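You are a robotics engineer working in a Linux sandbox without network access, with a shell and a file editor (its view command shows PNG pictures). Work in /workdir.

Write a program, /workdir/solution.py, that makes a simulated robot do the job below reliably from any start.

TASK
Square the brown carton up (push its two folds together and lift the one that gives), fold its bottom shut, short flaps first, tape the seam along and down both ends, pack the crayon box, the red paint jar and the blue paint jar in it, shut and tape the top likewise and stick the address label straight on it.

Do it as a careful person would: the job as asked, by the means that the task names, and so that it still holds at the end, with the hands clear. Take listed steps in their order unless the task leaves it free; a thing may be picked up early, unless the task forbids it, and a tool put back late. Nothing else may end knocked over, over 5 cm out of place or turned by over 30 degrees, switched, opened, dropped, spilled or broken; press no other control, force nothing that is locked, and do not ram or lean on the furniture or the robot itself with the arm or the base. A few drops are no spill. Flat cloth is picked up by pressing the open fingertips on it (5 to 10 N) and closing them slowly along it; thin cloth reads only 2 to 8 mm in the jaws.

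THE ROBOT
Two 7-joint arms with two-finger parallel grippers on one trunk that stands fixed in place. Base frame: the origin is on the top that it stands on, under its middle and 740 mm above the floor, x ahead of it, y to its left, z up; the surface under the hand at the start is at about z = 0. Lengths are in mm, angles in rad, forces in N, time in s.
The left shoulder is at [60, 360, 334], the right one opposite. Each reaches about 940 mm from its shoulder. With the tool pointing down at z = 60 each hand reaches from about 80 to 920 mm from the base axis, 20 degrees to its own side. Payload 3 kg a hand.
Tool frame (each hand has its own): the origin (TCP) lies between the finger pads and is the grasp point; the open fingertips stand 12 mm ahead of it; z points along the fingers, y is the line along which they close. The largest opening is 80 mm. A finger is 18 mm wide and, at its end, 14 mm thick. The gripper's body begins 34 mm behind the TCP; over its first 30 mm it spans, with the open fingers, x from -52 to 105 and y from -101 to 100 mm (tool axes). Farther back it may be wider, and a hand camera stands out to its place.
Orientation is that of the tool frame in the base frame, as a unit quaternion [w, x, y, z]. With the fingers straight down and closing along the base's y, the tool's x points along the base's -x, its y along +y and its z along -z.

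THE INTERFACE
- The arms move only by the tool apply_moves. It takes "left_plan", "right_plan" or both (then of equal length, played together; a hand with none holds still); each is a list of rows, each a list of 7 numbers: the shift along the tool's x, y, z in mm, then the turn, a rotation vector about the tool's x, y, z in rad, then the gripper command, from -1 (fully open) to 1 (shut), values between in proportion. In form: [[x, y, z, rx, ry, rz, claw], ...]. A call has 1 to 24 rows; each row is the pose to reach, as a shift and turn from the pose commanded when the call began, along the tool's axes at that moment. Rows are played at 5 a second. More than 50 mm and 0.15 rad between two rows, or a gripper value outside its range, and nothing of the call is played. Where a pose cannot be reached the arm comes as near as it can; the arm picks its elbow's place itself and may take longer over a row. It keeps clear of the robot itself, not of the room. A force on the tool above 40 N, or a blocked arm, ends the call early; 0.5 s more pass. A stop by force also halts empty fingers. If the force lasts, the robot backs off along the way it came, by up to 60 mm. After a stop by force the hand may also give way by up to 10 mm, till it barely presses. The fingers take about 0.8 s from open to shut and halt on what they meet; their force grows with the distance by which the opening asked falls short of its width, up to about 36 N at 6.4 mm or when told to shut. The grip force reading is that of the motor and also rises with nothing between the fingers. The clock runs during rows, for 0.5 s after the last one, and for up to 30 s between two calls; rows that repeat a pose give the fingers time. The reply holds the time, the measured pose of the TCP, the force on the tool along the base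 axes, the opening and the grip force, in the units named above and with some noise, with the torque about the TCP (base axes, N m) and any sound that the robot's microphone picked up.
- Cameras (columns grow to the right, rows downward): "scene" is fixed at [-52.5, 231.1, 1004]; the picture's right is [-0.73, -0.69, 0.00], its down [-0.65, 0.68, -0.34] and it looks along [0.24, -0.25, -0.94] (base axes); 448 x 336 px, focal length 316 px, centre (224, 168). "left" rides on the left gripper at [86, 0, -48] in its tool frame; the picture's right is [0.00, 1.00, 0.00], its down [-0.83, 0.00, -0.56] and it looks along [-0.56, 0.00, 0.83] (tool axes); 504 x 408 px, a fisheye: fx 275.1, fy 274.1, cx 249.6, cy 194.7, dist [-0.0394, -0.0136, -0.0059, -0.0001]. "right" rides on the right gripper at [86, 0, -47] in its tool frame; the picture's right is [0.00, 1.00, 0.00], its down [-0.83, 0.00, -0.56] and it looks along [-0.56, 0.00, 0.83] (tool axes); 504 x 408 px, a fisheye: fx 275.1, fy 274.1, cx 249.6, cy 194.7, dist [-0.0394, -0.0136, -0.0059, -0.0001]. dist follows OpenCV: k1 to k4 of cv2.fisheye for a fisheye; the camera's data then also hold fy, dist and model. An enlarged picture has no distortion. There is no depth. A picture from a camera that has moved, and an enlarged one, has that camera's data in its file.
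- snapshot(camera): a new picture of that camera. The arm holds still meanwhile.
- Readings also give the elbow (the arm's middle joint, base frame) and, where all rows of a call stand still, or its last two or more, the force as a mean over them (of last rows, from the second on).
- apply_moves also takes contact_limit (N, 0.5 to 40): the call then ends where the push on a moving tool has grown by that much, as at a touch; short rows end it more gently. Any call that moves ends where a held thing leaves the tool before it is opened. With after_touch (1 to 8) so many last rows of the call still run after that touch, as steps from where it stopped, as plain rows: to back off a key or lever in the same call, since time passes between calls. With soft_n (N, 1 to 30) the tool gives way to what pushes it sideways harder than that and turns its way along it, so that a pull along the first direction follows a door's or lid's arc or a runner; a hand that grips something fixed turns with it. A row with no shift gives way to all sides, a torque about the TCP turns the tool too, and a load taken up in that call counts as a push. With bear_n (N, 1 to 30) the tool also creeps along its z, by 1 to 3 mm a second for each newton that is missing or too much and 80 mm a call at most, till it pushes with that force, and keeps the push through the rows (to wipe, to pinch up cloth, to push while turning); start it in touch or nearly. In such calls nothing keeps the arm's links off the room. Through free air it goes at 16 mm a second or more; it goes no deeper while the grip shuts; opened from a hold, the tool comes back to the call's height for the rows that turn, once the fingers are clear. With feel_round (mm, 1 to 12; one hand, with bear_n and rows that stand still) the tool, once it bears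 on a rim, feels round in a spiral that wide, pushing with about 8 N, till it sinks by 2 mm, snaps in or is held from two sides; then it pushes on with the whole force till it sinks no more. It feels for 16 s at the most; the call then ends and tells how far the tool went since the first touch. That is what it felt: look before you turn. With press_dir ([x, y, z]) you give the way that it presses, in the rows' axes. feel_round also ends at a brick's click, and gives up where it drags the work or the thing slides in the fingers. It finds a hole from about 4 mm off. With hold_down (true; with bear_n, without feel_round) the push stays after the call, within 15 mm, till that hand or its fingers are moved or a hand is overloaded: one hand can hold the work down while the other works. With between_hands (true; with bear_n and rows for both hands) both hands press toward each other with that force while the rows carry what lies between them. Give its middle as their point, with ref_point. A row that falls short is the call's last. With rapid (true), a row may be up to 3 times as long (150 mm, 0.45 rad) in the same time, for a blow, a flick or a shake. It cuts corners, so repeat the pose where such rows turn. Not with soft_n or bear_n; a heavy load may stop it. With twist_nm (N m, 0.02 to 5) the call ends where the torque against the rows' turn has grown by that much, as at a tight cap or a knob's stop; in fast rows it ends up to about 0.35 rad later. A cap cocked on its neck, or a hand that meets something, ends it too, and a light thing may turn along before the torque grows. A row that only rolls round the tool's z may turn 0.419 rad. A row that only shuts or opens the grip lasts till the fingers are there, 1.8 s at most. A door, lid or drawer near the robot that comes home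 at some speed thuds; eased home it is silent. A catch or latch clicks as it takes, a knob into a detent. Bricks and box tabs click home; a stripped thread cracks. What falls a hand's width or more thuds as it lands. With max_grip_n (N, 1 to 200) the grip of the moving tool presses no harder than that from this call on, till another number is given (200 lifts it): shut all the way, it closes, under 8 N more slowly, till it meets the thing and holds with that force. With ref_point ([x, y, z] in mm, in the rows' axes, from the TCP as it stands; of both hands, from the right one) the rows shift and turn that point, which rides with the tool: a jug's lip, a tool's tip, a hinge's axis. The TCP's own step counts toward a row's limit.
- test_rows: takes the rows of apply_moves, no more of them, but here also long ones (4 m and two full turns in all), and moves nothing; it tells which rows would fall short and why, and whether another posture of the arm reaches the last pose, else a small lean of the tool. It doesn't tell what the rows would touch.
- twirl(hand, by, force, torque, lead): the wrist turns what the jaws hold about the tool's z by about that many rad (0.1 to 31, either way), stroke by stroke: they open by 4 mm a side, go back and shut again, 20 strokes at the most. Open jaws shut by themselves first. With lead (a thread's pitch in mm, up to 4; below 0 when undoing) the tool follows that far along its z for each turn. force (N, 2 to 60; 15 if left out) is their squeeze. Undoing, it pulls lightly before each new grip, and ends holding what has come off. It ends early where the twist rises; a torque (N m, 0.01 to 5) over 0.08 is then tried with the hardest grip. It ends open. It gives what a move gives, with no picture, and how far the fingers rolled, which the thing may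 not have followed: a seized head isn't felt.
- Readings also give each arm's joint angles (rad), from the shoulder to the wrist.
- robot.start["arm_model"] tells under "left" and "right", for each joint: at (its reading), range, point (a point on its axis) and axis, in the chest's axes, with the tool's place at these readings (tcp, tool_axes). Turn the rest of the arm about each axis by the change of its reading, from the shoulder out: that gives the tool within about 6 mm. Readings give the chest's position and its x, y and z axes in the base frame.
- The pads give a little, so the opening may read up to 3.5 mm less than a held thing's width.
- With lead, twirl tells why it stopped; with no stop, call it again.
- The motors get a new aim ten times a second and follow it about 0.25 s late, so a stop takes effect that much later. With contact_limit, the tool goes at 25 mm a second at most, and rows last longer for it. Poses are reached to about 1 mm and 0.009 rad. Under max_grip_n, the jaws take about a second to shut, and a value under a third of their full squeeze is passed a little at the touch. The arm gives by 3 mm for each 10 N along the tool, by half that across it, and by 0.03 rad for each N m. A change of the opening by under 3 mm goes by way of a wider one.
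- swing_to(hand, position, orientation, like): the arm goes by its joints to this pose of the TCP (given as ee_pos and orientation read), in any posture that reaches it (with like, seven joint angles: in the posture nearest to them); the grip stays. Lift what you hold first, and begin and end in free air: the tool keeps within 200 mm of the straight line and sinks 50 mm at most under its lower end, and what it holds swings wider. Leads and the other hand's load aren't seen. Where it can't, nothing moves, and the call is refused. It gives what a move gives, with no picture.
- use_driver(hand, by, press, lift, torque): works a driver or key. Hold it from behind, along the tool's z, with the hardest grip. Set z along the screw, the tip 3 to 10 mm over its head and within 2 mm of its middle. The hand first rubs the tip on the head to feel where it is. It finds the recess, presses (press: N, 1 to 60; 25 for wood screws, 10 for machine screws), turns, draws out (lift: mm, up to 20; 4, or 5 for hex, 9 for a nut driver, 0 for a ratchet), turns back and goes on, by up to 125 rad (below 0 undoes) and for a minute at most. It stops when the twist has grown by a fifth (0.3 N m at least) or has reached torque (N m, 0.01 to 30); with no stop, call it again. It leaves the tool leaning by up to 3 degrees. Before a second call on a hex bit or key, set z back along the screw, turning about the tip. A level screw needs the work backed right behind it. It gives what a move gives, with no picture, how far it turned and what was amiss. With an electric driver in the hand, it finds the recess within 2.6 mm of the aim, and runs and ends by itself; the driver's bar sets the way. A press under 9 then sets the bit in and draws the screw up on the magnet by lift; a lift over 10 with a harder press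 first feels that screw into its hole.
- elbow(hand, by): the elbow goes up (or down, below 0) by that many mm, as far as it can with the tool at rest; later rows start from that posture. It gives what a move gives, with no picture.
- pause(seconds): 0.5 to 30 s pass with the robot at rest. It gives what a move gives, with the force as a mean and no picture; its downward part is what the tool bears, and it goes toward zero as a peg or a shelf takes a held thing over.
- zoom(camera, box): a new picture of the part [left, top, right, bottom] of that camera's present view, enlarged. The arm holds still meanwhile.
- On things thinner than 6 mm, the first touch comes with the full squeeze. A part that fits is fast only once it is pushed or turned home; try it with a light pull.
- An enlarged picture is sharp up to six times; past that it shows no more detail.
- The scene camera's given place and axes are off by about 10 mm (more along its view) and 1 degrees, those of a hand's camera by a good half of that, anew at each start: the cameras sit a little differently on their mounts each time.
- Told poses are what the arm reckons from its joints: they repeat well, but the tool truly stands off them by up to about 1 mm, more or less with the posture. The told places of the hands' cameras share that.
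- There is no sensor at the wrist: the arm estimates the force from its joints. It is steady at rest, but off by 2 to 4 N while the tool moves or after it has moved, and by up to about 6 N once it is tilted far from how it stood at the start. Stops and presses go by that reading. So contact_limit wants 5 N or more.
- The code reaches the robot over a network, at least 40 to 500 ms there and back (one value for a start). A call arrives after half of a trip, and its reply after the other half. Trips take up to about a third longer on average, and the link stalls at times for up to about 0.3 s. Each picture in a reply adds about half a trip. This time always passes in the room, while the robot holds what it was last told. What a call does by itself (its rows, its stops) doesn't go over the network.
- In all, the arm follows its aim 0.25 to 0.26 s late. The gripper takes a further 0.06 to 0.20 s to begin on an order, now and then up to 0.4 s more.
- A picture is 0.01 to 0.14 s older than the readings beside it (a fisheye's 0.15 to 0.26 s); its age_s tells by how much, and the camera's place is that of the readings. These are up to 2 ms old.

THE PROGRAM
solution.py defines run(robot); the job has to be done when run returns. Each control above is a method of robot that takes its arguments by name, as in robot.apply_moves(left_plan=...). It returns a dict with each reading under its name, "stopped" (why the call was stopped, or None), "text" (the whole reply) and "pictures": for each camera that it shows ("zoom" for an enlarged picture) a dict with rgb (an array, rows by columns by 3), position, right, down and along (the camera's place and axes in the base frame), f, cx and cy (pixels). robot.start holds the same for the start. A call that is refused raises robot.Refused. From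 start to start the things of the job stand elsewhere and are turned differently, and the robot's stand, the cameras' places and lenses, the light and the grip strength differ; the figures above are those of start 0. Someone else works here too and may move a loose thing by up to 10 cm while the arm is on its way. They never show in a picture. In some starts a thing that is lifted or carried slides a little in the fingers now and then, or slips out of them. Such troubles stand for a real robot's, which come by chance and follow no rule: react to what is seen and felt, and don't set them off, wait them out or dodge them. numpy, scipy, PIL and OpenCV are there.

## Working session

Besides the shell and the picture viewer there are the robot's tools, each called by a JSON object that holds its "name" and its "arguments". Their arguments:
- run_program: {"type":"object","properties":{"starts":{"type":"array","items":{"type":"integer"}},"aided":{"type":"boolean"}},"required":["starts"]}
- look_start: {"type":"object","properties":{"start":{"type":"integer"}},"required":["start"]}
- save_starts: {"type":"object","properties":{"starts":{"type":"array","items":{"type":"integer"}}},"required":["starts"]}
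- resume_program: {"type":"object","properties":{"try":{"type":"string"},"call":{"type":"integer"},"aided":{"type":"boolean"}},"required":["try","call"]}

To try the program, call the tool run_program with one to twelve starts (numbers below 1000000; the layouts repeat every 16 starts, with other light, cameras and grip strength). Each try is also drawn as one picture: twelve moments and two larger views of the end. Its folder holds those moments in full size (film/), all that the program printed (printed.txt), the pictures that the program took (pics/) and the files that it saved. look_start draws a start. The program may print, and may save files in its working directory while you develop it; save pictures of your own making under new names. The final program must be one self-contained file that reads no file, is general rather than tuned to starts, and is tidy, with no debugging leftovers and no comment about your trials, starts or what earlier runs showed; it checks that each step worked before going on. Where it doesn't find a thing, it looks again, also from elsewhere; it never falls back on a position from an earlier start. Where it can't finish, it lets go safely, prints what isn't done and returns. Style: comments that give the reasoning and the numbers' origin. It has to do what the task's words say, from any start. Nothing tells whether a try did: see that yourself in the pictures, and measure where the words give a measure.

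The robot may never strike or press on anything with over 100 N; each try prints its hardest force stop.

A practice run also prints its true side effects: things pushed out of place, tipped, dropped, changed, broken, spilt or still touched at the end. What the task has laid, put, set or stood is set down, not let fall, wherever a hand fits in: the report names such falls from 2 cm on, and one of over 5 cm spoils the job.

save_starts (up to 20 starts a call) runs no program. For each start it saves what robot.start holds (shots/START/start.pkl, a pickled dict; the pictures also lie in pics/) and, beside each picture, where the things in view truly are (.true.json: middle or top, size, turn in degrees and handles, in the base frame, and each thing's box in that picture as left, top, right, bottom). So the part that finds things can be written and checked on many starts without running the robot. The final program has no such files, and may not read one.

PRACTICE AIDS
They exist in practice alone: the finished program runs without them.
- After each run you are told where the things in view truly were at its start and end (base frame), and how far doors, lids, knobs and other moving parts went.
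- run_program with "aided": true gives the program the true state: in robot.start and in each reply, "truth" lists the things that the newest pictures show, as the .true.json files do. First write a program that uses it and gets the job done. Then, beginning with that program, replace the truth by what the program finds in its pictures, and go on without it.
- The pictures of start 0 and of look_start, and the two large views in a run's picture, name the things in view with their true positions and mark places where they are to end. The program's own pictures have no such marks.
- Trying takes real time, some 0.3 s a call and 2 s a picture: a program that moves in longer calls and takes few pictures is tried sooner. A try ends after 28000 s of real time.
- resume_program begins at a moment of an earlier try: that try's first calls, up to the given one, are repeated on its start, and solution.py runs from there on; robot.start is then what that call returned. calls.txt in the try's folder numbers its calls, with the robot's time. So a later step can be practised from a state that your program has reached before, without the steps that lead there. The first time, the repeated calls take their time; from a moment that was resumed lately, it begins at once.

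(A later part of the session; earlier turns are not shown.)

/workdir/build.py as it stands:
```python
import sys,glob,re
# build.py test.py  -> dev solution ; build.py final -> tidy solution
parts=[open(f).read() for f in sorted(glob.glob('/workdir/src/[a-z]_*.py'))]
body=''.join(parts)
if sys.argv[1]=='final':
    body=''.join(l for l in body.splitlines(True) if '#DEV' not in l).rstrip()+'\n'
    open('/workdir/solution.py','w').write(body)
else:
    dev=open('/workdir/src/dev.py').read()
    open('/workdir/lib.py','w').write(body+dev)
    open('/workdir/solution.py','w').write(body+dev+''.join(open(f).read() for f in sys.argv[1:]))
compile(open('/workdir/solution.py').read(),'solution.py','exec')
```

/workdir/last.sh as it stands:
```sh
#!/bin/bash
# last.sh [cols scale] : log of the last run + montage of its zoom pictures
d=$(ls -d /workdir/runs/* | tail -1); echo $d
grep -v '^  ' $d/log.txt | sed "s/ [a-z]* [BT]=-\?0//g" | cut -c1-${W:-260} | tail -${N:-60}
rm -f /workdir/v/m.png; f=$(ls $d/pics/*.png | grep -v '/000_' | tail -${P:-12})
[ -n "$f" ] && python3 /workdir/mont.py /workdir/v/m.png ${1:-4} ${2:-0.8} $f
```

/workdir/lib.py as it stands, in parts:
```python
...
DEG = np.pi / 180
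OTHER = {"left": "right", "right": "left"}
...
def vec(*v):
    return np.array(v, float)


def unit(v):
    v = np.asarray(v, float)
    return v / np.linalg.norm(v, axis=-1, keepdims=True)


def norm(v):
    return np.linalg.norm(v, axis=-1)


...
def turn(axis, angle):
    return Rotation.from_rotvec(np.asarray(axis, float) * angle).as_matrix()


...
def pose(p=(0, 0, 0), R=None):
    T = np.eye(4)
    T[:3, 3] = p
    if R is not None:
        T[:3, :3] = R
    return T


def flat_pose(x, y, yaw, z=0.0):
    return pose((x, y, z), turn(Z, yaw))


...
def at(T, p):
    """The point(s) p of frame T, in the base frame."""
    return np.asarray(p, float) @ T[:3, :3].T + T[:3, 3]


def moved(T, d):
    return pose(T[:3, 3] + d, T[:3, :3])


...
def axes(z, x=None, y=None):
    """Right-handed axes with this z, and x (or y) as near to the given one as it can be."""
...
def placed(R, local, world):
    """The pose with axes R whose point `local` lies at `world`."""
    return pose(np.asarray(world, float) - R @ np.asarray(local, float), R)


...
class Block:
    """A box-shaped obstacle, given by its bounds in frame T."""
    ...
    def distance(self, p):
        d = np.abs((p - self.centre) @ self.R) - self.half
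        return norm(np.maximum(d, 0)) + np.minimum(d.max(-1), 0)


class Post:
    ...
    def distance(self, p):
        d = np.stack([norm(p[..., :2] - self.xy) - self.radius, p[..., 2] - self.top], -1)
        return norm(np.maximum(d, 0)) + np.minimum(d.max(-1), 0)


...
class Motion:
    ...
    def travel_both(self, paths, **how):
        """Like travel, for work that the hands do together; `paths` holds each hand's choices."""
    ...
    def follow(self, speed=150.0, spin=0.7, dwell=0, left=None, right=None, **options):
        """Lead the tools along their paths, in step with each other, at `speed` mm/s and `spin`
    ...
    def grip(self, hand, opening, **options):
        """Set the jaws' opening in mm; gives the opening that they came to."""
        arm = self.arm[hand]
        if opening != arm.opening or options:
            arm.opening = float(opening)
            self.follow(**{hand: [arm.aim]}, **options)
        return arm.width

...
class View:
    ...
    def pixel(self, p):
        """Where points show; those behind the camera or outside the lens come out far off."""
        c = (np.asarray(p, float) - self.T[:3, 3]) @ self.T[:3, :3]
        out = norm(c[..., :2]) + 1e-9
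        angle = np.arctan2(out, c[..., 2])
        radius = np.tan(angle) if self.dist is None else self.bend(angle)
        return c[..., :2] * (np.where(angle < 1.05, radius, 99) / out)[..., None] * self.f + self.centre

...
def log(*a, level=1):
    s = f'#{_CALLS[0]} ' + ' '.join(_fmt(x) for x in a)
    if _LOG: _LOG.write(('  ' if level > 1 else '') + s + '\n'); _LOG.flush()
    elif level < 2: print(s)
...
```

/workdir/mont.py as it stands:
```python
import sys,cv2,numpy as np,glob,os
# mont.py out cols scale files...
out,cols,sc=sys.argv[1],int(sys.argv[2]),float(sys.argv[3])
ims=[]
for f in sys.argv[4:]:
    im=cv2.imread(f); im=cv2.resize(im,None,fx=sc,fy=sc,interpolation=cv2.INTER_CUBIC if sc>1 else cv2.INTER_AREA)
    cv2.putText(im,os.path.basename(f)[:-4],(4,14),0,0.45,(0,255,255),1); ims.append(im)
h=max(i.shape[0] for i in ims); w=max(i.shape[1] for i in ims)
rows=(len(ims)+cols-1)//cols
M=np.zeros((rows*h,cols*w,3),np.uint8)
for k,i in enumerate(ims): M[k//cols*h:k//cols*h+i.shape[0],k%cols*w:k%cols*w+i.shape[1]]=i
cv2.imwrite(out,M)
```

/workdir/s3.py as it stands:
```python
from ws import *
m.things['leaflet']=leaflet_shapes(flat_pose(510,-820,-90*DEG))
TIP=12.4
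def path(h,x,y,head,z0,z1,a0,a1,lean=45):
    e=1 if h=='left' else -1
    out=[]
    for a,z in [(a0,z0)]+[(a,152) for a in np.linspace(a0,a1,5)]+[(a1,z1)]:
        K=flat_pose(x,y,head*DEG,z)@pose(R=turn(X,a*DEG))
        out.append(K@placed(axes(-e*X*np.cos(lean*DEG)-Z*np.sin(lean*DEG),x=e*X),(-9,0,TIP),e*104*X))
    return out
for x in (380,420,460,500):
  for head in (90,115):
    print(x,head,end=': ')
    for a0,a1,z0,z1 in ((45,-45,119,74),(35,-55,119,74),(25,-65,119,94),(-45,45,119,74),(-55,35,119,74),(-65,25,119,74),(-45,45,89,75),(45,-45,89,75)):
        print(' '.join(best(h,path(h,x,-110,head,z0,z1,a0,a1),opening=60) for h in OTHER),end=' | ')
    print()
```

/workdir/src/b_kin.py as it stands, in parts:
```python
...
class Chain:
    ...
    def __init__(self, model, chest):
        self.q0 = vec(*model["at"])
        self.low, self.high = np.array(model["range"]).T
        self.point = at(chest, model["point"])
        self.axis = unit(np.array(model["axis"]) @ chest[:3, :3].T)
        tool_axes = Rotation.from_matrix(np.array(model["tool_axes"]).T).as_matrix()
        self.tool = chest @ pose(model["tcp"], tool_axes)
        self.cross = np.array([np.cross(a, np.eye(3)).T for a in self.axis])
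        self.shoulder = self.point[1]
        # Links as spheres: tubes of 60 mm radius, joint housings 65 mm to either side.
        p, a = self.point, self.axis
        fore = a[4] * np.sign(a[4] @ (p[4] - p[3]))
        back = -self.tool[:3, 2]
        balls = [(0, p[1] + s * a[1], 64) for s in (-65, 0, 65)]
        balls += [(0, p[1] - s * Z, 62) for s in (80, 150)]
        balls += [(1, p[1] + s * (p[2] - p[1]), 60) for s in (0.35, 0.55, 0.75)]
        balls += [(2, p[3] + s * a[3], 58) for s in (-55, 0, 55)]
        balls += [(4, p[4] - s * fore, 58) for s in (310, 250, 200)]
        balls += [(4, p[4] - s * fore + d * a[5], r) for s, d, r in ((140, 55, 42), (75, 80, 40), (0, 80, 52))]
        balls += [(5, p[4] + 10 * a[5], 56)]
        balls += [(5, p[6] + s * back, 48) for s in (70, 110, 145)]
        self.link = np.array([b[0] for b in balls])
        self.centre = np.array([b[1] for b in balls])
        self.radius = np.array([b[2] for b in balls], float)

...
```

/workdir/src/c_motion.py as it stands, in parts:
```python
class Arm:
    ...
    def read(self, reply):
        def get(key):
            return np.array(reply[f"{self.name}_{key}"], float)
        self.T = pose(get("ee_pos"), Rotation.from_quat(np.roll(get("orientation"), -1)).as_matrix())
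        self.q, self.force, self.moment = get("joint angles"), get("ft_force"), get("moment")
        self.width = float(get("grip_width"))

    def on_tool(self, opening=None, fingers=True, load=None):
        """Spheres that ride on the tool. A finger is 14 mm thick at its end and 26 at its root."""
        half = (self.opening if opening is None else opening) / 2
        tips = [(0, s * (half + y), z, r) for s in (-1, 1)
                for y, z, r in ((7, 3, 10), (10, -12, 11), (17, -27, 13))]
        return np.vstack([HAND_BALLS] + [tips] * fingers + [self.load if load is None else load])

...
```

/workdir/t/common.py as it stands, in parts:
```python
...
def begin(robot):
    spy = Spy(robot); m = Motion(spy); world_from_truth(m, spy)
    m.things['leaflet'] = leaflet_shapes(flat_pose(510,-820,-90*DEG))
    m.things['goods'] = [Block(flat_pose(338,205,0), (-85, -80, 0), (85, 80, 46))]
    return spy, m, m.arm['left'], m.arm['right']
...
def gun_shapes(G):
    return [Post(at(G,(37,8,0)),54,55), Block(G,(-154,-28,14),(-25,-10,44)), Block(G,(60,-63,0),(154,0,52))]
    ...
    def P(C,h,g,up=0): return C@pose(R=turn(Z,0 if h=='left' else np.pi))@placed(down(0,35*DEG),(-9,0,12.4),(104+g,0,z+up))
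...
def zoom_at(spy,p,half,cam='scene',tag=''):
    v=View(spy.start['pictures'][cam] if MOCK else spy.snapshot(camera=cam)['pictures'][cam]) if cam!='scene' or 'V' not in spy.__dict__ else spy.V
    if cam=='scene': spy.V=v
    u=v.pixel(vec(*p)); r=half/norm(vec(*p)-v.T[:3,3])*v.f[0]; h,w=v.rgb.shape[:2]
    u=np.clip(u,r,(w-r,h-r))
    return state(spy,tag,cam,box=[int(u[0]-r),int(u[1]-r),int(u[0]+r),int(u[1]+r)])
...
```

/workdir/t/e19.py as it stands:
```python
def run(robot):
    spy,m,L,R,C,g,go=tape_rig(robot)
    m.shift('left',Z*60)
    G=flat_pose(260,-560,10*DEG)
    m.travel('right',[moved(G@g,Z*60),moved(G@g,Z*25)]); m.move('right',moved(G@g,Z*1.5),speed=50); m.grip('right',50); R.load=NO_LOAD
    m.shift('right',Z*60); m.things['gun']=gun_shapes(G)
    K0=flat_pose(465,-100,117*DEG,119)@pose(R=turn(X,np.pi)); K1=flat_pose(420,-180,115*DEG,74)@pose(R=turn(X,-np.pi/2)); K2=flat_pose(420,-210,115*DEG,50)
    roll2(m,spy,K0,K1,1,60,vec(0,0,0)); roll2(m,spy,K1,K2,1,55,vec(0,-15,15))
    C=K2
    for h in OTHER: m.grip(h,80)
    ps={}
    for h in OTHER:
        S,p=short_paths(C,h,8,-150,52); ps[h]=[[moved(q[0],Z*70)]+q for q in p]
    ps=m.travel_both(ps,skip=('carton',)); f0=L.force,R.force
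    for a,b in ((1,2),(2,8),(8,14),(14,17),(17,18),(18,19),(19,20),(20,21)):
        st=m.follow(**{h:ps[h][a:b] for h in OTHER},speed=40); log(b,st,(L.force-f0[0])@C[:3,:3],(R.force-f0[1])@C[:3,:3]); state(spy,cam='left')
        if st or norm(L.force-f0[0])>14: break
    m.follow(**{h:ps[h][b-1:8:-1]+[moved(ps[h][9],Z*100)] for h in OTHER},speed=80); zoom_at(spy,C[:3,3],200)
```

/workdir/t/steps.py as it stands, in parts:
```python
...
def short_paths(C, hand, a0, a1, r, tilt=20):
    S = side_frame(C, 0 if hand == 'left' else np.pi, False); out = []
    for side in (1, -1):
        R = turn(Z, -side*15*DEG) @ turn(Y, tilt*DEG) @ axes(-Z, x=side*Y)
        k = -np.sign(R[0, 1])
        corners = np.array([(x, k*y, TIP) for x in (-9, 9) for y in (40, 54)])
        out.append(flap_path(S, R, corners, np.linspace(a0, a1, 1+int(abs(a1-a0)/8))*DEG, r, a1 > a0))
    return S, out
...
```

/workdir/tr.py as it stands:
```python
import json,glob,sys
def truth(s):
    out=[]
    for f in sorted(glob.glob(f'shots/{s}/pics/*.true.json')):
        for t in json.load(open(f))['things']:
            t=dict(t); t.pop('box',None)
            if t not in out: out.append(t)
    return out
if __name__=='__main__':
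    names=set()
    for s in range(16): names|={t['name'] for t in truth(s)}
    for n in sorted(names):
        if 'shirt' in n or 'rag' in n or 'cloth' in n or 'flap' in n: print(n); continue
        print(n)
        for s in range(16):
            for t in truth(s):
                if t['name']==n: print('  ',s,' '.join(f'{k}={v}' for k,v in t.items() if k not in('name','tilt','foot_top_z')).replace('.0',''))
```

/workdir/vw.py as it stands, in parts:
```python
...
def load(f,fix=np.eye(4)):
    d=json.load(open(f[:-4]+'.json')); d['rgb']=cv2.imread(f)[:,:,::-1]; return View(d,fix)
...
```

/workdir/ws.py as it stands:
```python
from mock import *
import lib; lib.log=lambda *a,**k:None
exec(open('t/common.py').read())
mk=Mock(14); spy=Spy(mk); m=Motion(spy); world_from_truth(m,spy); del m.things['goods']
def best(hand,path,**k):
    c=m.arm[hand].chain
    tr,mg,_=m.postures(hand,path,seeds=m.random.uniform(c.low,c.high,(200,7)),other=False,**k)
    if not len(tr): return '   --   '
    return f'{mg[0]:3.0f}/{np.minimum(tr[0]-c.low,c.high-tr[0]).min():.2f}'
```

View /workdir/v/m.png

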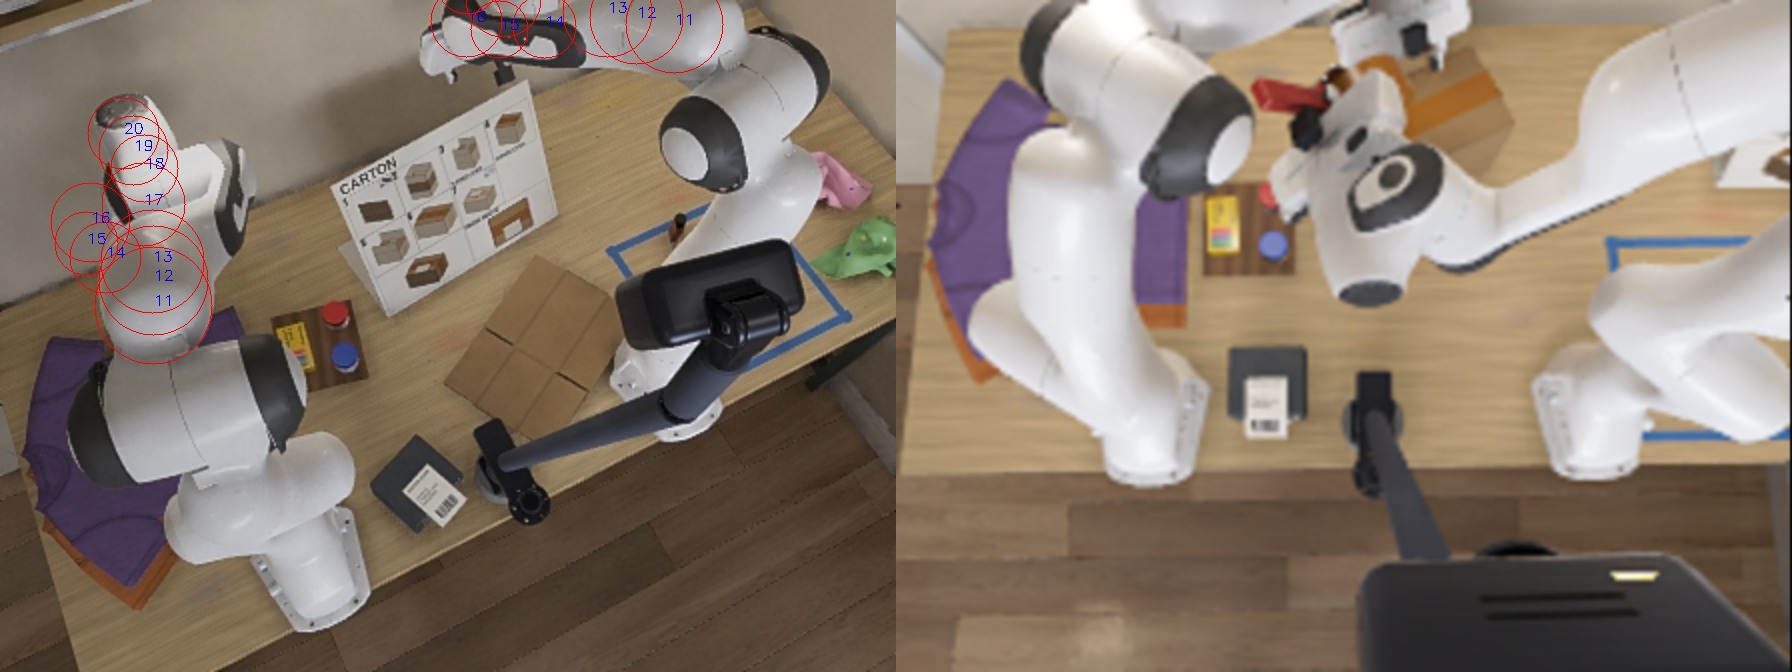

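```bash
cd /workdir && python3 - <<'E'
s=open('src/b_kin.py').read()
old=s[s.index("        # Links as spheres"):s.index("        self.link = ")]
new='''        # Links as spheres: tubes of 60 mm radius, joint housings 65 mm to either side. The arms
        # mirror each other: the forearm's thin half runs on the side toward the other arm.
        p, a = self.point, self.axis
        upper, fore = unit(p[2] - p[1]), a[4] * np.sign(a[4] @ (p[4] - p[3]))
        back = -self.tool[:3, 2]
        at_elbow, at_wrist = -np.sign(self.shoulder[1]) * a[[3, 5]]
        balls = [(0, p[1] + s * a[1], 64) for s in (-65, 0, 65)]
        balls += [(0, p[1] - s * Z, 62) for s in (80, 150)]
        balls += [(1, p[1] + s * upper, 60) for s in (110, 170, 225)]
        balls += [(2, (p[2] + p[3]) / 2 - 40 * upper + 35 * at_elbow, 60)]
        balls += [(2, p[3] + s * at_elbow, 58) for s in (-55, 0, 55)]
        balls += [(3, (p[3] + p[4]) / 2 - 152 * fore - 35 * at_elbow, 60)]
        balls += [(4, p[4] - s * fore, 58) for s in (300, 250, 200)]
        balls += [(4, p[4] - s * fore + d * at_wrist, r) for s, d, r in ((140, 55, 42), (75, 80, 40), (0, 80, 54))]
        balls += [(5, p[4] + 10 * at_wrist, 56)]
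        balls += [(5, p[6] + s * back, 48) for s in (70, 110, 145)]
'''
open('src/b_kin.py','w').write(s.replace(old,new))
s=open('src/c_motion.py').read()
open('src/c_motion.py','w').write(s.replace("= 8, 15 ","= 8, 17 "))
E
python3 build.py t/common.py t/steps.py t/e19.py; cat > a.py <<'E'
from ws import *
from vw import *
v=load('shots/14/pics/000_scene.png')
im=cv2.imread('runs/038_start14/film/11_478s.png')
h,w=im.shape[:2]; s=h/336; off=(w-448*s)/2
im=cv2.resize(im,None,fx=2,fy=2)
for hand,q in (('left',vec(-0.38,1.30,0.95,2.07,-2.15,-0.06,1.29)),('right',vec(-1.02,0.96,0.96,2.03,-0.23,1.36,-1.55))):
    a=m.arm[hand]; P,r=a.chain.balls(q,a.on_tool(60))
    for i in range(len(r)):
        u=(v.pixel(P[0,i])*s+(off,0))*2; d=(P[0,i]-v.T[:3,3])@v.T[:3,2]
        cv2.circle(im,tuple(u.astype(int)),int(r[i]/d*v.f[0]*s*2),(0,0,255),1)
cv2.imwrite('v/m.png',im[:600,80:1200])
E
python3 a.py; python3 s3.py
```

```text
380 90:    --    -12/0.10 |    --    -16/0.07 |    --       --    |    --    -10/0.08 |    --    -21/0.07 |    --    -13/0.00 |    --    -13/0.10 |    --    -12/0.10 | 
380 115:  17/0.19  17/0.24 |   4/0.16   4/0.21 |  12/0.23  12/0.16 |  17/0.27  17/0.25 |  23/0.23  23/0.23 |  24/0.24  19/0.19 |  18/0.21  18/0.23 |  18/0.26  18/0.19 | 
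420 90:    --      6/0.06 |    --      0/0.00 |    --       --    |   7/0.07  17/0.20 |    --     12/0.12 |    --    -12/0.02 |   2/0.02  15/0.15 |    --      5/0.16 | 
420 115:  17/0.18  17/0.30 |   4/0.16   4/0.26 |  12/0.19  12/0.24 |  17/0.23  17/0.29 |  28/0.28  25/0.25 |  25/0.25  25/0.25 |  18/0.18  18/0.32 |  16/0.16  18/0.31 | 
460 90:   8/0.08  15/0.21 |    --      4/0.05 |    --       --    |  15/0.15  17/0.23 |    --     11/0.11 |    --      0/0.00 |   9/0.09  17/0.17 |   8/0.08  16/0.21 | 
460 115:   4/0.04 -22/0.42 |   4/0.12  -1/0.38 |  11/0.11  12/0.29 |  13/0.13 -22/0.42 |  11/0.11  -1/0.37 |  22/0.22  23/0.35 |   3/0.03 -22/0.41 |  13/0.13 -22/0.42 | 
500 90:  15/0.15  17/0.26 |    --      4/0.05 |    --      1/0.01 |  17/0.23  17/0.17 |   3/0.03  22/0.22 |    --      8/0.08 |  16/0.16  18/0.18 |  16/0.16  18/0.26 | 
500 115:   2/0.02 -62/0.53 |   1/0.01 -41/0.45 |   8/0.08 -17/0.26 |  12/0.12 -62/0.49 |  13/0.13 -41/0.44 |  15/0.15 -17/0.35 |   1/0.01 -62/0.54 |   4/0.04 -62/0.52 | 
```

View /workdir/v/m.png

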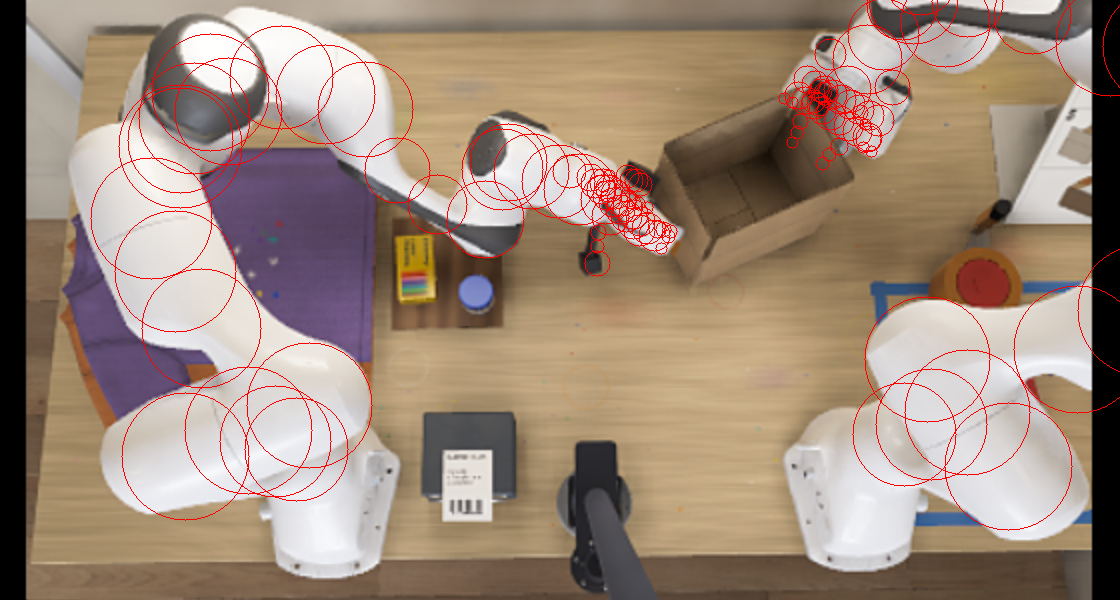

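```bash
cd /workdir && cat > t/e20.py <<'E'
def run(robot):
    spy,m,L,R=begin(robot)
    m.things['gun']=gun_shapes(flat_pose(260,-560,10*DEG))
    C=flat_pose(420,-212,114.3*DEG,50)
    m.follow(left=[moved(L.aim,C[:3,0]*10+Z*1),moved(L.aim,C[:3,0]*30+Z*40)],right=[moved(R.aim,-C[:3,0]*10),moved(R.aim,-C[:3,0]*30+Z*40)],speed=40)
    m.things['carton']=[Block(C,(-104,-74,-50),(104,74,119))]
    for h in OTHER: m.grip(h,80)
    ps={}
    for h in OTHER:
        S,p=short_paths(C,h,8,-152,52); ps[h]=[[moved(q[0],Z*70)]+q for q in p]
    ps=m.travel_both(ps,skip=('carton',)); f0=L.force,R.force
    for a,b in ((1,2),(2,8),(8,14),(14,17),(17,18),(18,19),(19,20),(20,21),(21,22)):
        st=m.follow(**{h:ps[h][a:b] for h in OTHER},speed=40); log(b,8-8*(b-2),st,(L.force-f0[0])@C[:3,:3],(R.force-f0[1])@C[:3,:3]); zoom_at(spy,C[:3,3],200)
        if st or norm(L.force-f0[0])>14: break
    m.follow(**{h:ps[h][b-1:8:-1]+[moved(ps[h][9],Z*100)] for h in OTHER},speed=80); zoom_at(spy,C[:3,3],200)
E
python3 build.py t/common.py t/steps.py t/e20.py && time python3 mock.py 14 038 | tail -3
```

```text
#26 STATE  
#28 STATE  
mock ok 28.199999999999996 s 29 calls
real	0m1.059s
user	0m1.193s
sys	0m0.069s
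```

{"name": "resume_program", "arguments": {"try": "038_start14", "call": 328, "aided": true}}

```text
start 14: the program ran to its end; ended at 517 s after 32 calls; force stops 0; side effects: none; picture: runs/039_start14/film.png
truly, at the start (base frame, mm): crayon box middle [337.0, 247.0, 17.0], turned -176.0 degrees; brown carton inside top [68.0, -165.0, 74.0], turned -90.0 degrees; paint jar middle [384.0, 161.0, 26.0], turned -179.0 degrees; paint jar middle [294.0, 159.0, 26.0], turned -179.0 degrees; address label middle [22.0, 165.0, 75.0], turned -90.0 degrees; carton leaflet middle [510.0, -165.0, 133.0], turned -90.0 degrees; goods board middle [338.0, 205.0, 3.0], turned -179.0 degrees; purple painting shirt middle [370.0, 541.0, 6.0], its own corners (two of the hem, then the upper outer ends) [[203.0, 310.0, 8.0], [536.0, 310.0, 3.0], [622.0, 655.0, 3.0], [118.0, 655.0, 8.0]], the middle of its top edge [370.0, 744.0, 6.0], 100% lying open; orange painting shirt middle [330.0, 541.0, 2.0], its own corners (two of the hem, then the upper outer ends) [[163.0, 310.0, 2.0], [497.0, 310.0, 2.0], [582.0, 656.0, 2.0], [78.0, 656.0, 3.0]], the middle of its top edge [330.0, 744.0, 2.0], 100% lying open
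truly, at the end (base frame, mm): brown carton middle [483.0, -183.0, 50.0], turned -67.0 degrees; crayon box middle [337.0, 247.0, 17.0], turned -176.0 degrees; brown carton inside top [417.0, -211.0, 8.0], turned -67.0 degrees; paint jar middle [384.0, 161.0, 26.0], turned -179.0 degrees; paint jar middle [294.0, 159.0, 26.0], turned -179.0 degrees; address label middle [22.0, 165.0, 75.0], turned -90.0 degrees; brown carton right top flap middle [472.0, -337.0, 101.0], turned to -79.3 degrees (shut 90.0, open 0.0); brown carton left top flap middle [363.0, -86.0, 100.0], turned to -80.6 degrees (shut 90.0, open 0.0); brown carton left wall middle [377.0, -118.0, 50.0], turned to 88.9 degrees (shut 90.0, open 0.0); brown carton right wall middle [458.0, -306.0, 50.0], turned to 88.9 degrees (shut 90.0, open 0.0); brown carton front top flap middle [483.0, -183.0, 134.0], turned to 0.3 degrees (shut 90.0, open 0.0); brown carton back top flap middle [352.0, -241.0, 134.0], turned to 0.8 degrees (shut 90.0, open 0.0); brown carton left bottom flap middle [392.0, -151.0, 6.0], turned to 89.9 degrees (shut 90.0, open 0.0); brown carton right bottom flap middle [443.0, -273.0, 6.0], turned to 89.9 degrees (shut 90.0, open 0.0); brown carton back wall middle [352.0, -241.0, 50.0], turned to 91.1 degrees (shut 90.0, open 0.0); brown carton front bottom flap middle [450.0, -197.0, 2.0], turned to 90.2 degrees (shut 90.0, open 0.0)
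truly, parts that move: brown carton back bottom flap turns from 90 (shut) to 0 (open) degrees: 90.2 at the start, 90 to 90.2 on the way, 90 at the end; brown carton back wall turns from 90 (shut) to 0 (open) degrees: 91.1 at the start, 91.1 to 91.1 on the way, 91.1 at the end; brown carton left bottom flap turns from 90 (shut) to 0 (open) degrees: 90 at the start, 89.9 to 90 on the way, 89.9 at the end; brown carton front bottom flap turns from 90 (shut) to 0 (open) degrees: 90.3 at the start, 90.2 to 90.3 on the way, 90.2 at the end; brown carton left wall turns from 90 (shut) to 0 (open) degrees: 88.9 at the start, 88.9 to 88.9 on the way, 88.9 at the end; brown carton back top flap turns from 90 (shut) to 0 (open) degrees: 1.1 at the start, 0.8 to 1.1 on the way, 0.8 at the end; brown carton left top flap turns from 90 (shut) to 0 (open) degrees: 0.2 at the start, -147.9 to 0.5 on the way, -80.6 at the end; brown carton front top flap turns from 90 (shut) to 0 (open) degrees: 0.1 at the start, 0.1 to 0.3 on the way, 0.3 at the end
```

```bash
cd /workdir && ./last.sh 5 0.6 | sed 's/ [a-z]* B=[0-9]*//g'
```

```text
/workdir/runs/039_start14
#12 2 8 None [0.40 0.15 1.20] [1.61 0.15 -3.30]
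#14 STATE  back T=1 back wall=91 brown carton [484.0, -185.0, 50.0] yaw -67.0 tilt 90; left wall=89 right wall=89
#15 8 -40 None [-4.77 -0.59 2.10] [6.28 0.79 0.10]
#16 STATE  back T=1 back wall=91 brown carton [483.0, -183.0, 50.0] yaw -67.0 tilt 90; left T=-38 left wall=89 right T=-39 right wall=89
#17 14 -88 None [1.75 -0.02 3.80] [1.58 2.03 1.40]
#18 STATE  back T=1 back wall=91 brown carton [483.0, -183.0, 50.0] yaw -67.0 tilt 90; left T=-86 left wall=89 right T=-86 right wall=89
#19 17 -112 None [1.32 -0.48 5.40] [2.65 1.00 2.30]
#20 STATE  back wall=91 brown carton [483.0, -183.0, 50.0] yaw -67.0 tilt 90; left T=-109 left wall=89 right T=-109 right wall=89
#21 18 -120 None [3.00 0.07 5.40] [-0.20 0.53 2.60]
#22 STATE  back wall=91 brown carton [483.0, -183.0, 50.0] yaw -67.0 tilt 90; left T=-115 left wall=89 right T=-114 right wall=89
#23 19 -128 None [3.61 1.44 4.60] [-1.49 0.34 4.80]
#24 STATE  back wall=91 brown carton [483.0, -183.0, 50.0] yaw -67.0 tilt 90; left T=-122 left wall=89 right T=-121 right wall=89
#25 20 -136 None [3.92 0.42 4.10] [-2.28 1.03 3.00]
#26 STATE  back wall=91 brown carton [484.0, -183.0, 50.0] yaw -67.0 tilt 90; left T=-130 left wall=89 right T=-128 right wall=89
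#27 21 -144 None [4.46 0.40 3.40] [-5.65 0.36 0.30]
#28 STATE  back wall=91 brown carton [484.0, -183.0, 50.0] yaw -67.0 tilt 90; left T=-139 left wall=89 right T=-138 right wall=89
#29 22 -152 None [4.03 -0.06 2.80] [-6.49 1.18 -1.80]
#30 STATE  back wall=91 brown carton [484.0, -183.0, 50.0] yaw -67.0 tilt 90; left T=-148 left wall=89 right T=-145 right wall=89
#32 STATE  back T=1 back wall=91 brown carton [483.0, -183.0, 50.0] yaw -67.0 tilt 90; left T=-81 left wall=89 right T=-79 right wall=89
```

View /workdir/v/m.png

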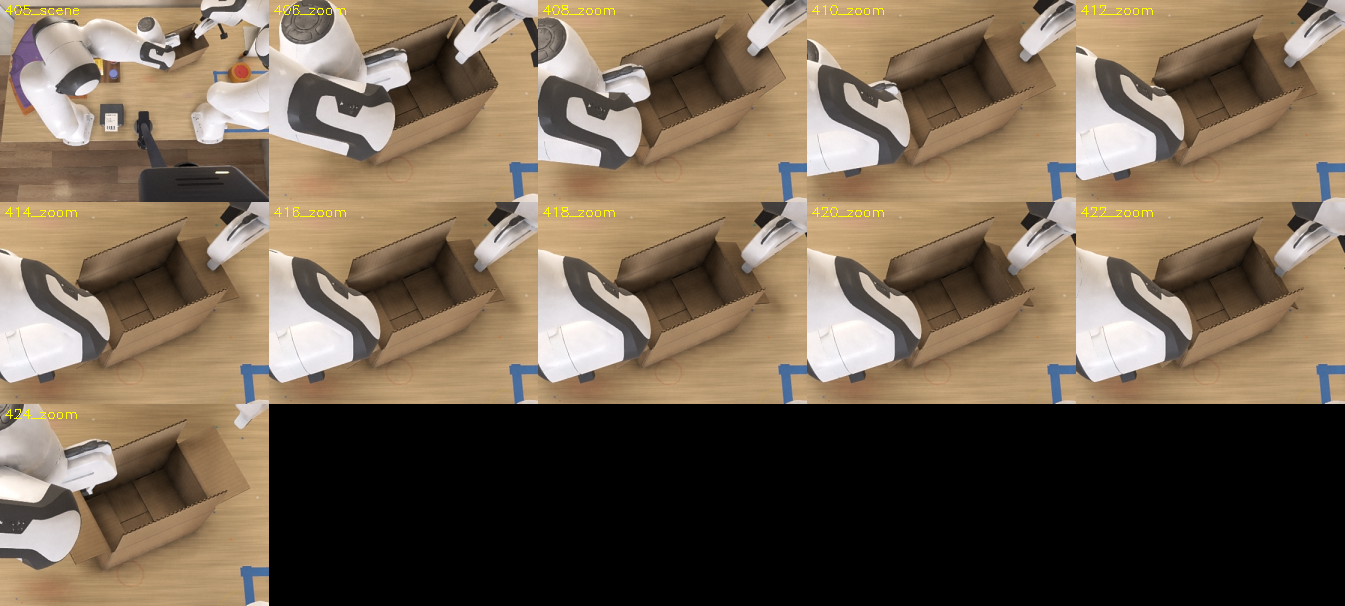

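```bash
cd /workdir; python3 tr.py | grep -A4 -E "^(paint jar|crayon box|address label|goods board)"; cat > s4.py <<'E'
from ws import *
def boxpts(lo,hi,st=5):
    g=np.stack(np.meshgrid(*[np.linspace(a,b,2+int((b-a)/st)) for a,b in zip(lo,hi)]),-1).reshape(-1,3)
    return g[((g==lo)|(g==hi)).any(1)]
def hand(op):
    p=[boxpts((-22,-101,-96),(22,101,-34)),boxpts((-52,-23,-90),(-22,23,-42)),boxpts((70,-19,-68),(106,19,-34))]
    for s in (1,-1): p+= [boxpts((-9,op/2,-10),(9,op/2+14,12.4))*(1,s,1),boxpts((-11,op/2,-34),(11,op/2+28,-18))*(1,s,1)]
    p.append(np.array([(48*np.cos(a),48*np.sin(a),z) for a in np.arange(0,6.28,.2) for z in range(-250,-110,10)]))
    return np.vstack(p)
def carton(fs,fl):
    o=[]
    for k in range(4):
        long=k%2; S=pose(R=turn(Z,k*np.pi/2))@pose((72,0,98) if long else (102,0,94)); w=102 if long else 72
        o+=[Block(S,(-2,-w,-98),(2,w,0)),Block(S@pose(R=turn(Y,(fl if long else fs)*DEG)),(-2,-w,0),(2,w,71))]
    return o
for name,w,hs,rolls in (('jar',48,(32,38),(12,16,20,24)),('box',52,(18,22),(20,25,30))):
  H=hand(w+12)
  for fs,fl in ((80,80),(65,55)):
    C=carton(fs,fl)
    for h in hs:
      for roll in rolls:
        res=[]
        for tilt in (10,15,20,25,30):
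          for s in range(30,76,3):
            for y in ((26,30) if name=='jar' else (8,14,20,26,32)):
                I=pose((s-w/2,y,8),turn(Y,-roll*DEG))@pose((w/2,0,0))
                T=I@pose((0,0,h),turn(X,tilt*DEG)@axes(-Z,x=Y))
                P=at(T,H); res.append((min(b.distance(P).min() for b in C).round(1),tilt,s,y))
        print(name,fs,fl,h,roll,[float(x) for x in max(res)])
E
time python3 s4.py
```

```text
address label
   0 centre=[39, 128, 75] size=[62, 90, 0] yaw=-76
   1 centre=[8, 148, 75] size=[62, 90, 0] yaw=-77
   2 centre=[6, 157, 75] size=[62, 90, 0] yaw=-106
   3 centre=[8, 129, 75] size=[62, 90, 0] yaw=-68
--
crayon box
   0 centre=[363, 158, 17] size=[95, 52, 22] yaw=-40
   1 centre=[285, 76, 17] size=[95, 52, 22] yaw=109
   2 centre=[245, 188, 17] size=[95, 52, 22] yaw=-111
   3 centre=[386, 235, 17] size=[95, 52, 22] yaw=171
--
goods board
   0 centre=[392, 188, 3] size=[170, 160, 6] yaw=-43
   2 centre=[283, 171, 3] size=[170, 160, 6] yaw=-114
   3 centre=[377, 194, 3] size=[170, 160, 6] yaw=168
   4 centre=[322, 214, 3] size=[170, 160, 6] yaw=176
--
paint jar
   0 centre=[389, 252, 26] size=[48, 48, 40] yaw=-43
   0 centre=[455, 191, 26] size=[48, 48, 40] yaw=-43
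   1 centre=[214, 9, 26] size=[48, 48, 40] yaw=106
   1 centre=[189, 96, 26] size=[48, 48, 40] yaw=106
jar 80 80 32 12 [-1.7, 30.0, 42.0, 30.0]
jar 80 80 32 16 [-1.6, 30.0, 36.0, 30.0]
jar 80 80 32 20 [-1.1, 30.0, 36.0, 30.0]
jar 80 80 32 24 [-0.1, 30.0, 54.0, 26.0]
jar 80 80 38 12 [-1.6, 25.0, 33.0, 30.0]
jar 80 80 38 16 [1.3, 25.0, 30.0, 30.0]
jar 80 80 38 20 [2.6, 30.0, 42.0, 30.0]
jar 80 80 38 24 [4.2, 30.0, 57.0, 26.0]
jar 65 55 32 12 [-1.8, 30.0, 30.0, 26.0]
jar 65 55 32 16 [-1.7, 30.0, 39.0, 26.0]
jar 65 55 32 20 [-1.8, 30.0, 51.0, 26.0]
jar 65 55 32 24 [-1.8, 30.0, 60.0, 26.0]
jar 65 55 38 12 [-1.8, 30.0, 48.0, 30.0]
jar 65 55 38 16 [-1.6, 30.0, 30.0, 30.0]
jar 65 55 38 20 [1.7, 30.0, 39.0, 26.0]
jar 65 55 38 24 [-0.4, 30.0, 66.0, 26.0]
box 80 80 18 20 [-1.7, 15.0, 36.0, 8.0]
box 80 80 18 25 [-1.6, 25.0, 39.0, 32.0]
box 80 80 18 30 [-1.8, 30.0, 60.0, 8.0]
box 80 80 22 20 [-1.6, 30.0, 36.0, 20.0]
box 80 80 22 25 [-1.7, 30.0, 51.0, 14.0]
box 80 80 22 30 [-1.7, 30.0, 66.0, 14.0]
box 65 55 18 20 [-1.8, 25.0, 57.0, 26.0]
box 65 55 18 25 [-1.8, 30.0, 60.0, 14.0]
box 65 55 18 30 [-1.3, 10.0, 66.0, 20.0]
box 65 55 22 20 [-1.9, 30.0, 75.0, 20.0]
box 65 55 22 25 [-1.8, 20.0, 66.0, 14.0]
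box 65 55 22 30 [-1.3, 10.0, 69.0, 32.0]
real	0m13.201s
user	0m13.298s
sys	0m0.044s
```

```bash
cd /workdir && cat > s4.py <<'E'
from ws import *
from scipy.optimize import minimize
def boxpts(lo,hi,st=4):
    g=np.stack(np.meshgrid(*[np.linspace(a,b,2+int((b-a)/st)) for a,b in zip(lo,hi)]),-1).reshape(-1,3)
    return g[((g==lo)|(g==hi)).sum(1)>=2]
def hand(op):
    p=[boxpts((-20,-92,-96),(20,92,-34)),boxpts((-11,-101,-85),(11,101,-34)),boxpts((-52,-23,-90),(-22,23,-44)),boxpts((70,-19,-68),(106,19,-34))]
    for s in (1,-1): p+= [boxpts((-9,op/2,-10),(9,op/2+14,12.4))*(1,s,1),boxpts((-11,op/2,-34),(11,op/2+28,-18))*(1,s,1)]
    p.append(np.array([(46*np.cos(a),46*np.sin(a),z) for a in np.arange(0,6.28,.3) for z in range(-200,-110,15)]))
    return np.vstack(p),np.concatenate([[i]*len(q) for i,q in enumerate(p)])
def dist(P,fs,fl):
    d=np.full(len(P),99.)
    for u,h,f in ((abs(P[:,0])-102,94,fs),(abs(P[:,1])-72,98,fl)):
        v=P[:,2]-h; a=-u; b=-u*np.cos(f*DEG)+v*np.sin(f*DEG)
        corner=(v>0)&(u*np.sin(f*DEG)+v*np.cos(f*DEG)<0)
        d=np.minimum(d,np.where(corner,np.hypot(u,v),np.maximum(a,b))-2)
    return d
rng=np.random.default_rng(0)
def item(name):
    if name=='box': return np.array(list(itertools.product((-26,26),(-47.5,47.5),(0,22))))
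    return np.array([(24*np.cos(a),24*np.sin(a),z) for a in np.arange(0,6.28,.26) for z in (0,40)])
def place(name,x,h,lift):
    s,y,yaw,roll,tilt,off=x; w=52 if name=='box' else 48
    I=flat_pose(s,y,yaw*DEG,8+lift)@pose((-w/2,0,0),turn(Y,-roll*DEG))@pose((w/2,0,0))
    return I,I@pose((0,off*(name=='box'),h),turn(X,tilt*DEG)@axes(-Z,x=Y))
if __name__=='__main__':
 for name,w,hs,rolls in (('jar',48,(36,41),(0,10,20,30)),('box',52,(23,),(15,22,30,38))):
  H,ids=hand(w+10); IP=item(name)
  for h in hs:
    for roll in rolls:
      for lift in (0,8,15):
        def f(x):
            I,T=place(name,(*x[:3],roll,*x[3:]),h,lift); Q=at(flat_pose(x[0],x[1],x[2]*DEG),IP)
            return -min(dist(at(T,H),80,80).min(),(vec(100,70)-abs(Q[:,:2])).min(),25-abs(x[4]),45-abs(x[3]))
        r=min((minimize(f,x0,method='Nelder-Mead',options=dict(initial_simplex=x0+np.vstack([np.zeros(5),8*np.eye(5)]),maxfev=400)) for x0 in rng.uniform((10,0,-35,0,-5),(70,35,35,30,5),(10,5))),key=lambda r:r.fun)
        d=dist(at(place(name,(*r.x[:3],roll,*r.x[3:]),h,lift)[1],H),80,80)
        print(name,'h',h,'roll',roll,'lift',lift,'clear %.1f'%-r.fun,r.x.round(),set(ids[d<d.min()+1].tolist()))
E
time python3 s4.py
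```

```text
jar h 36 roll 0 lift 0 clear 3.8 [-9. 19. 28. 24. -0.] {0, 1, 3}
jar h 36 roll 0 lift 8 clear 5.7 [  6.  12. -29.  18.  15.] {0, 1, 3}
jar h 36 roll 0 lift 15 clear 6.6 [-4.  7. 30. 12.  5.] {0, 1, 3}
jar h 36 roll 10 lift 0 clear 5.4 [ 6. 26. 26. 21. 16.] {0, 1, 3}
jar h 36 roll 10 lift 8 clear 9.0 [ 7. 26. 29. 17.  9.] {0, 1, 3}
jar h 36 roll 10 lift 15 clear 12.8 [10. 28. 31. 15.  6.] {0, 1, 3, 4, 5}
jar h 36 roll 20 lift 0 clear 6.5 [23. 40. 20. 28. 18.] {0, 1, 3, 4}
jar h 36 roll 20 lift 8 clear 11.3 [ 53.  14. -23.  30.  -1.] {0, 1, 2, 3}
jar h 36 roll 20 lift 15 clear 15.5 [46. 31.  4. 26. -8.] {0, 1, 2, 3}
jar h 36 roll 30 lift 0 clear 5.5 [ 52.  41.  11.  36. -19.] {8, 2, 3}
jar h 36 roll 30 lift 8 clear 9.2 [65. 37.  3. 36. -3.] {2, 3, 5}
jar h 36 roll 30 lift 15 clear 12.9 [63. 33. -2. 32.  4.] {2, 3, 4}
jar h 41 roll 0 lift 0 clear 5.1 [-7. 14. 29. 20.  7.] {0, 1, 3}
jar h 41 roll 0 lift 8 clear 6.4 [-4.  8. 29. 13. 11.] {0, 1, 3}
jar h 41 roll 0 lift 15 clear 7.7 [  5.   9. -29.  15.   6.] {0, 1}
jar h 41 roll 10 lift 0 clear 7.2 [ 7. 25. 28. 18. 16.] {0, 1, 3}
jar h 41 roll 10 lift 8 clear 11.8 [10. 29. 31. 16. -1.] {0, 1, 3, 4}
jar h 41 roll 10 lift 15 clear 15.7 [16. 26. 29. 14. -1.] {0, 1, 3, 4, 5}
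jar h 41 roll 20 lift 0 clear 9.0 [ 53.  13. -25.  31. -11.] {0, 1, 2, 3}
jar h 41 roll 20 lift 8 clear 14.0 [ 56.  16. -14.  27.   1.] {0, 1, 2, 3, 4, 5}
jar h 41 roll 20 lift 15 clear 17.8 [48. 28.  7. 23. -7.] {1, 2, 3, 5}
jar h 41 roll 30 lift 0 clear 7.6 [ 53.  38.   5.  37. -11.] {8, 2, 3}
jar h 41 roll 30 lift 8 clear 11.5 [64. 35.  0. 34. -6.] {2, 3}
jar h 41 roll 30 lift 15 clear 13.7 [62. 32.  5. 26. -4.] {1, 2, 3}
box h 23 roll 15 lift 0 clear 2.2 [17. 11. 19. 31. 23.] {0, 1, 2, 3}
box h 23 roll 15 lift 8 clear 3.5 [ 40.   9. -33.  29.  -2.] {0, 1, 2, 3}
box h 23 roll 15 lift 15 clear 7.1 [ 36.   6. -29.  27.   4.] {0, 1, 2, 3}
box h 23 roll 22 lift 0 clear 2.4 [25. 14. 18. 33. 23.] {0, 1, 2, 3}
box h 23 roll 22 lift 8 clear 5.2 [ 42.   9. -26.  40.  14.] {0, 1, 2, 3}
box h 23 roll 22 lift 15 clear 8.4 [ 45.   3. -24.  34.  17.] {0, 2, 3}
box h 23 roll 30 lift 0 clear -0.1 [31. 17. 20. 32. 22.] {0, 8, 3}
box h 23 roll 30 lift 8 clear 3.7 [50. 15.  9. 35. 21.] {8, 2, 3}
box h 23 roll 30 lift 15 clear 7.2 [47. 15. -0. 37. 18.] {0, 1, 2, 3}
box h 23 roll 38 lift 0 clear -3.8 [ 54. -11. -38.  46.   9.] {8, 3}
box h 23 roll 38 lift 8 clear -0.0 [41. 16. 20. 31. 25.] {0, 8, 2, 3}
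box h 23 roll 38 lift 15 clear 2.7 [56. 19.  1. 35.  8.] {8, 2, 3}
real	0m19.412s
user	0m19.558s
sys	0m0.036s
```

```bash
cd /workdir && cat > s5.py <<'E'
from s4 import *
def place2(name,x,depth,drop):
    s,y,yaw,roll,tilt,pitch,off=x; hh=22 if name=='box' else 40
    I=flat_pose(s,y,yaw*DEG,8+hh/2+drop)@pose(R=turn(Y,-roll*DEG)@turn(X,pitch*DEG))
    T=I@placed(turn(X,tilt*DEG)@axes(-Z,x=Y),(0,0,12.4),(0,off,hh/2-depth))
    return I@pose((0,0,-hh/2)),T
def opt(name,depth,drop,fix={},lim=None):
    H,ids=hand((52 if name=='box' else 48)+10); IP=item(name)
    def full(x):
        x=x.copy()
        for k,v in fix.items(): x[k]=v
        if name=='jar': x[5]=0; x[6]=8*np.sin(x[4]*DEG)
        return x
    def f(x):
        x=full(x); I,T=place2(name,x,depth,drop); Q=at(flat_pose(x[0],x[1],x[2]*DEG),IP)
        return -min(dist(at(T,H),80,80).min(),(vec(100,70)-abs(Q[:,:2])).min())+max(0,abs(x[6])-lim)+max(0,abs(x[4])-45)+2*max(0,8-at(I,IP)[:,2].min())
    r=min((minimize(f,x0,method='Nelder-Mead',options=dict(initial_simplex=x0+np.vstack([np.zeros(7),8*np.eye(7)]),maxfev=900)) for x0 in rng.uniform((10,0,-35,5,0,-15,-20),(70,35,35,25,30,15,20),(16,7))),key=lambda r:r.fun)
    x=full(r.x); I,T=place2(name,x,depth,drop); d=dist(at(T,H),80,80)
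    print(name,depth,drop,'clear %.1f'%-r.fun,'s,y,yaw,roll,tilt,pitch,off',x.round(),'low %.0f'%(at(I,IP)[:,2].min()-8),set(ids[d<d.min()+1].tolist()))
for drop in (12,17):
    for lim in (10,30): opt('box',12,drop,lim=lim)
opt('box',12,17,{2:0},lim=30)
for fix in ({},{1:28},{1:28,2:0},{0:10},{0:66,1:36}): opt('jar',14,13,fix,lim=30)
E
time python3 s5.py
```

```text
box 12 12 clear 2.3 s,y,yaw,roll,tilt,pitch,off [ 30.  14. -32.  14.  26.   6.   8.] low 1 {0, 1, 2, 3}
box 12 12 clear 4.5 s,y,yaw,roll,tilt,pitch,off [ 7.  9. 25.  8. 17.  7. 24.] low 3 {0, 1, 3}
box 12 17 clear 4.4 s,y,yaw,roll,tilt,pitch,off [ 30.  11. -31.  13.  20.   8.   6.] low 5 {0, 1, 2, 3}
box 12 17 clear 8.4 s,y,yaw,roll,tilt,pitch,off [15.  7. 28. 11.  4. 15. 28.] low 0 {0, 1, 3}
box 12 17 clear 4.8 s,y,yaw,roll,tilt,pitch,off [34.  8.  0. 26. 27.  9. 30.] low -0 {0, 1, 2, 3}
jar 14 13 clear 10.7 s,y,yaw,roll,tilt,pitch,off [18. 34. 21. 17. 24.  0.  3.] low 7 {0, 1, 3, 4}
jar 14 13 clear 10.6 s,y,yaw,roll,tilt,pitch,off [18. 28. 20. 16. 22.  0.  3.] low 7 {0, 1, 2, 3}
jar 14 13 clear 8.8 s,y,yaw,roll,tilt,pitch,off [37. 28.  0. 20. 28.  0.  4.] low 6 {0, 1, 2, 3}
jar 14 13 clear 10.7 s,y,yaw,roll,tilt,pitch,off [10. 32. 27. 14. 20.  0.  3.] low 8 {0, 1, 3, 4}
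jar 14 13 clear 1.7 s,y,yaw,roll,tilt,pitch,off [ 66.  36. -25.  34.  45.   0.   6.] low 3 {0, 3, 4}
real	0m18.277s
user	0m18.428s
sys	0m0.040s
```

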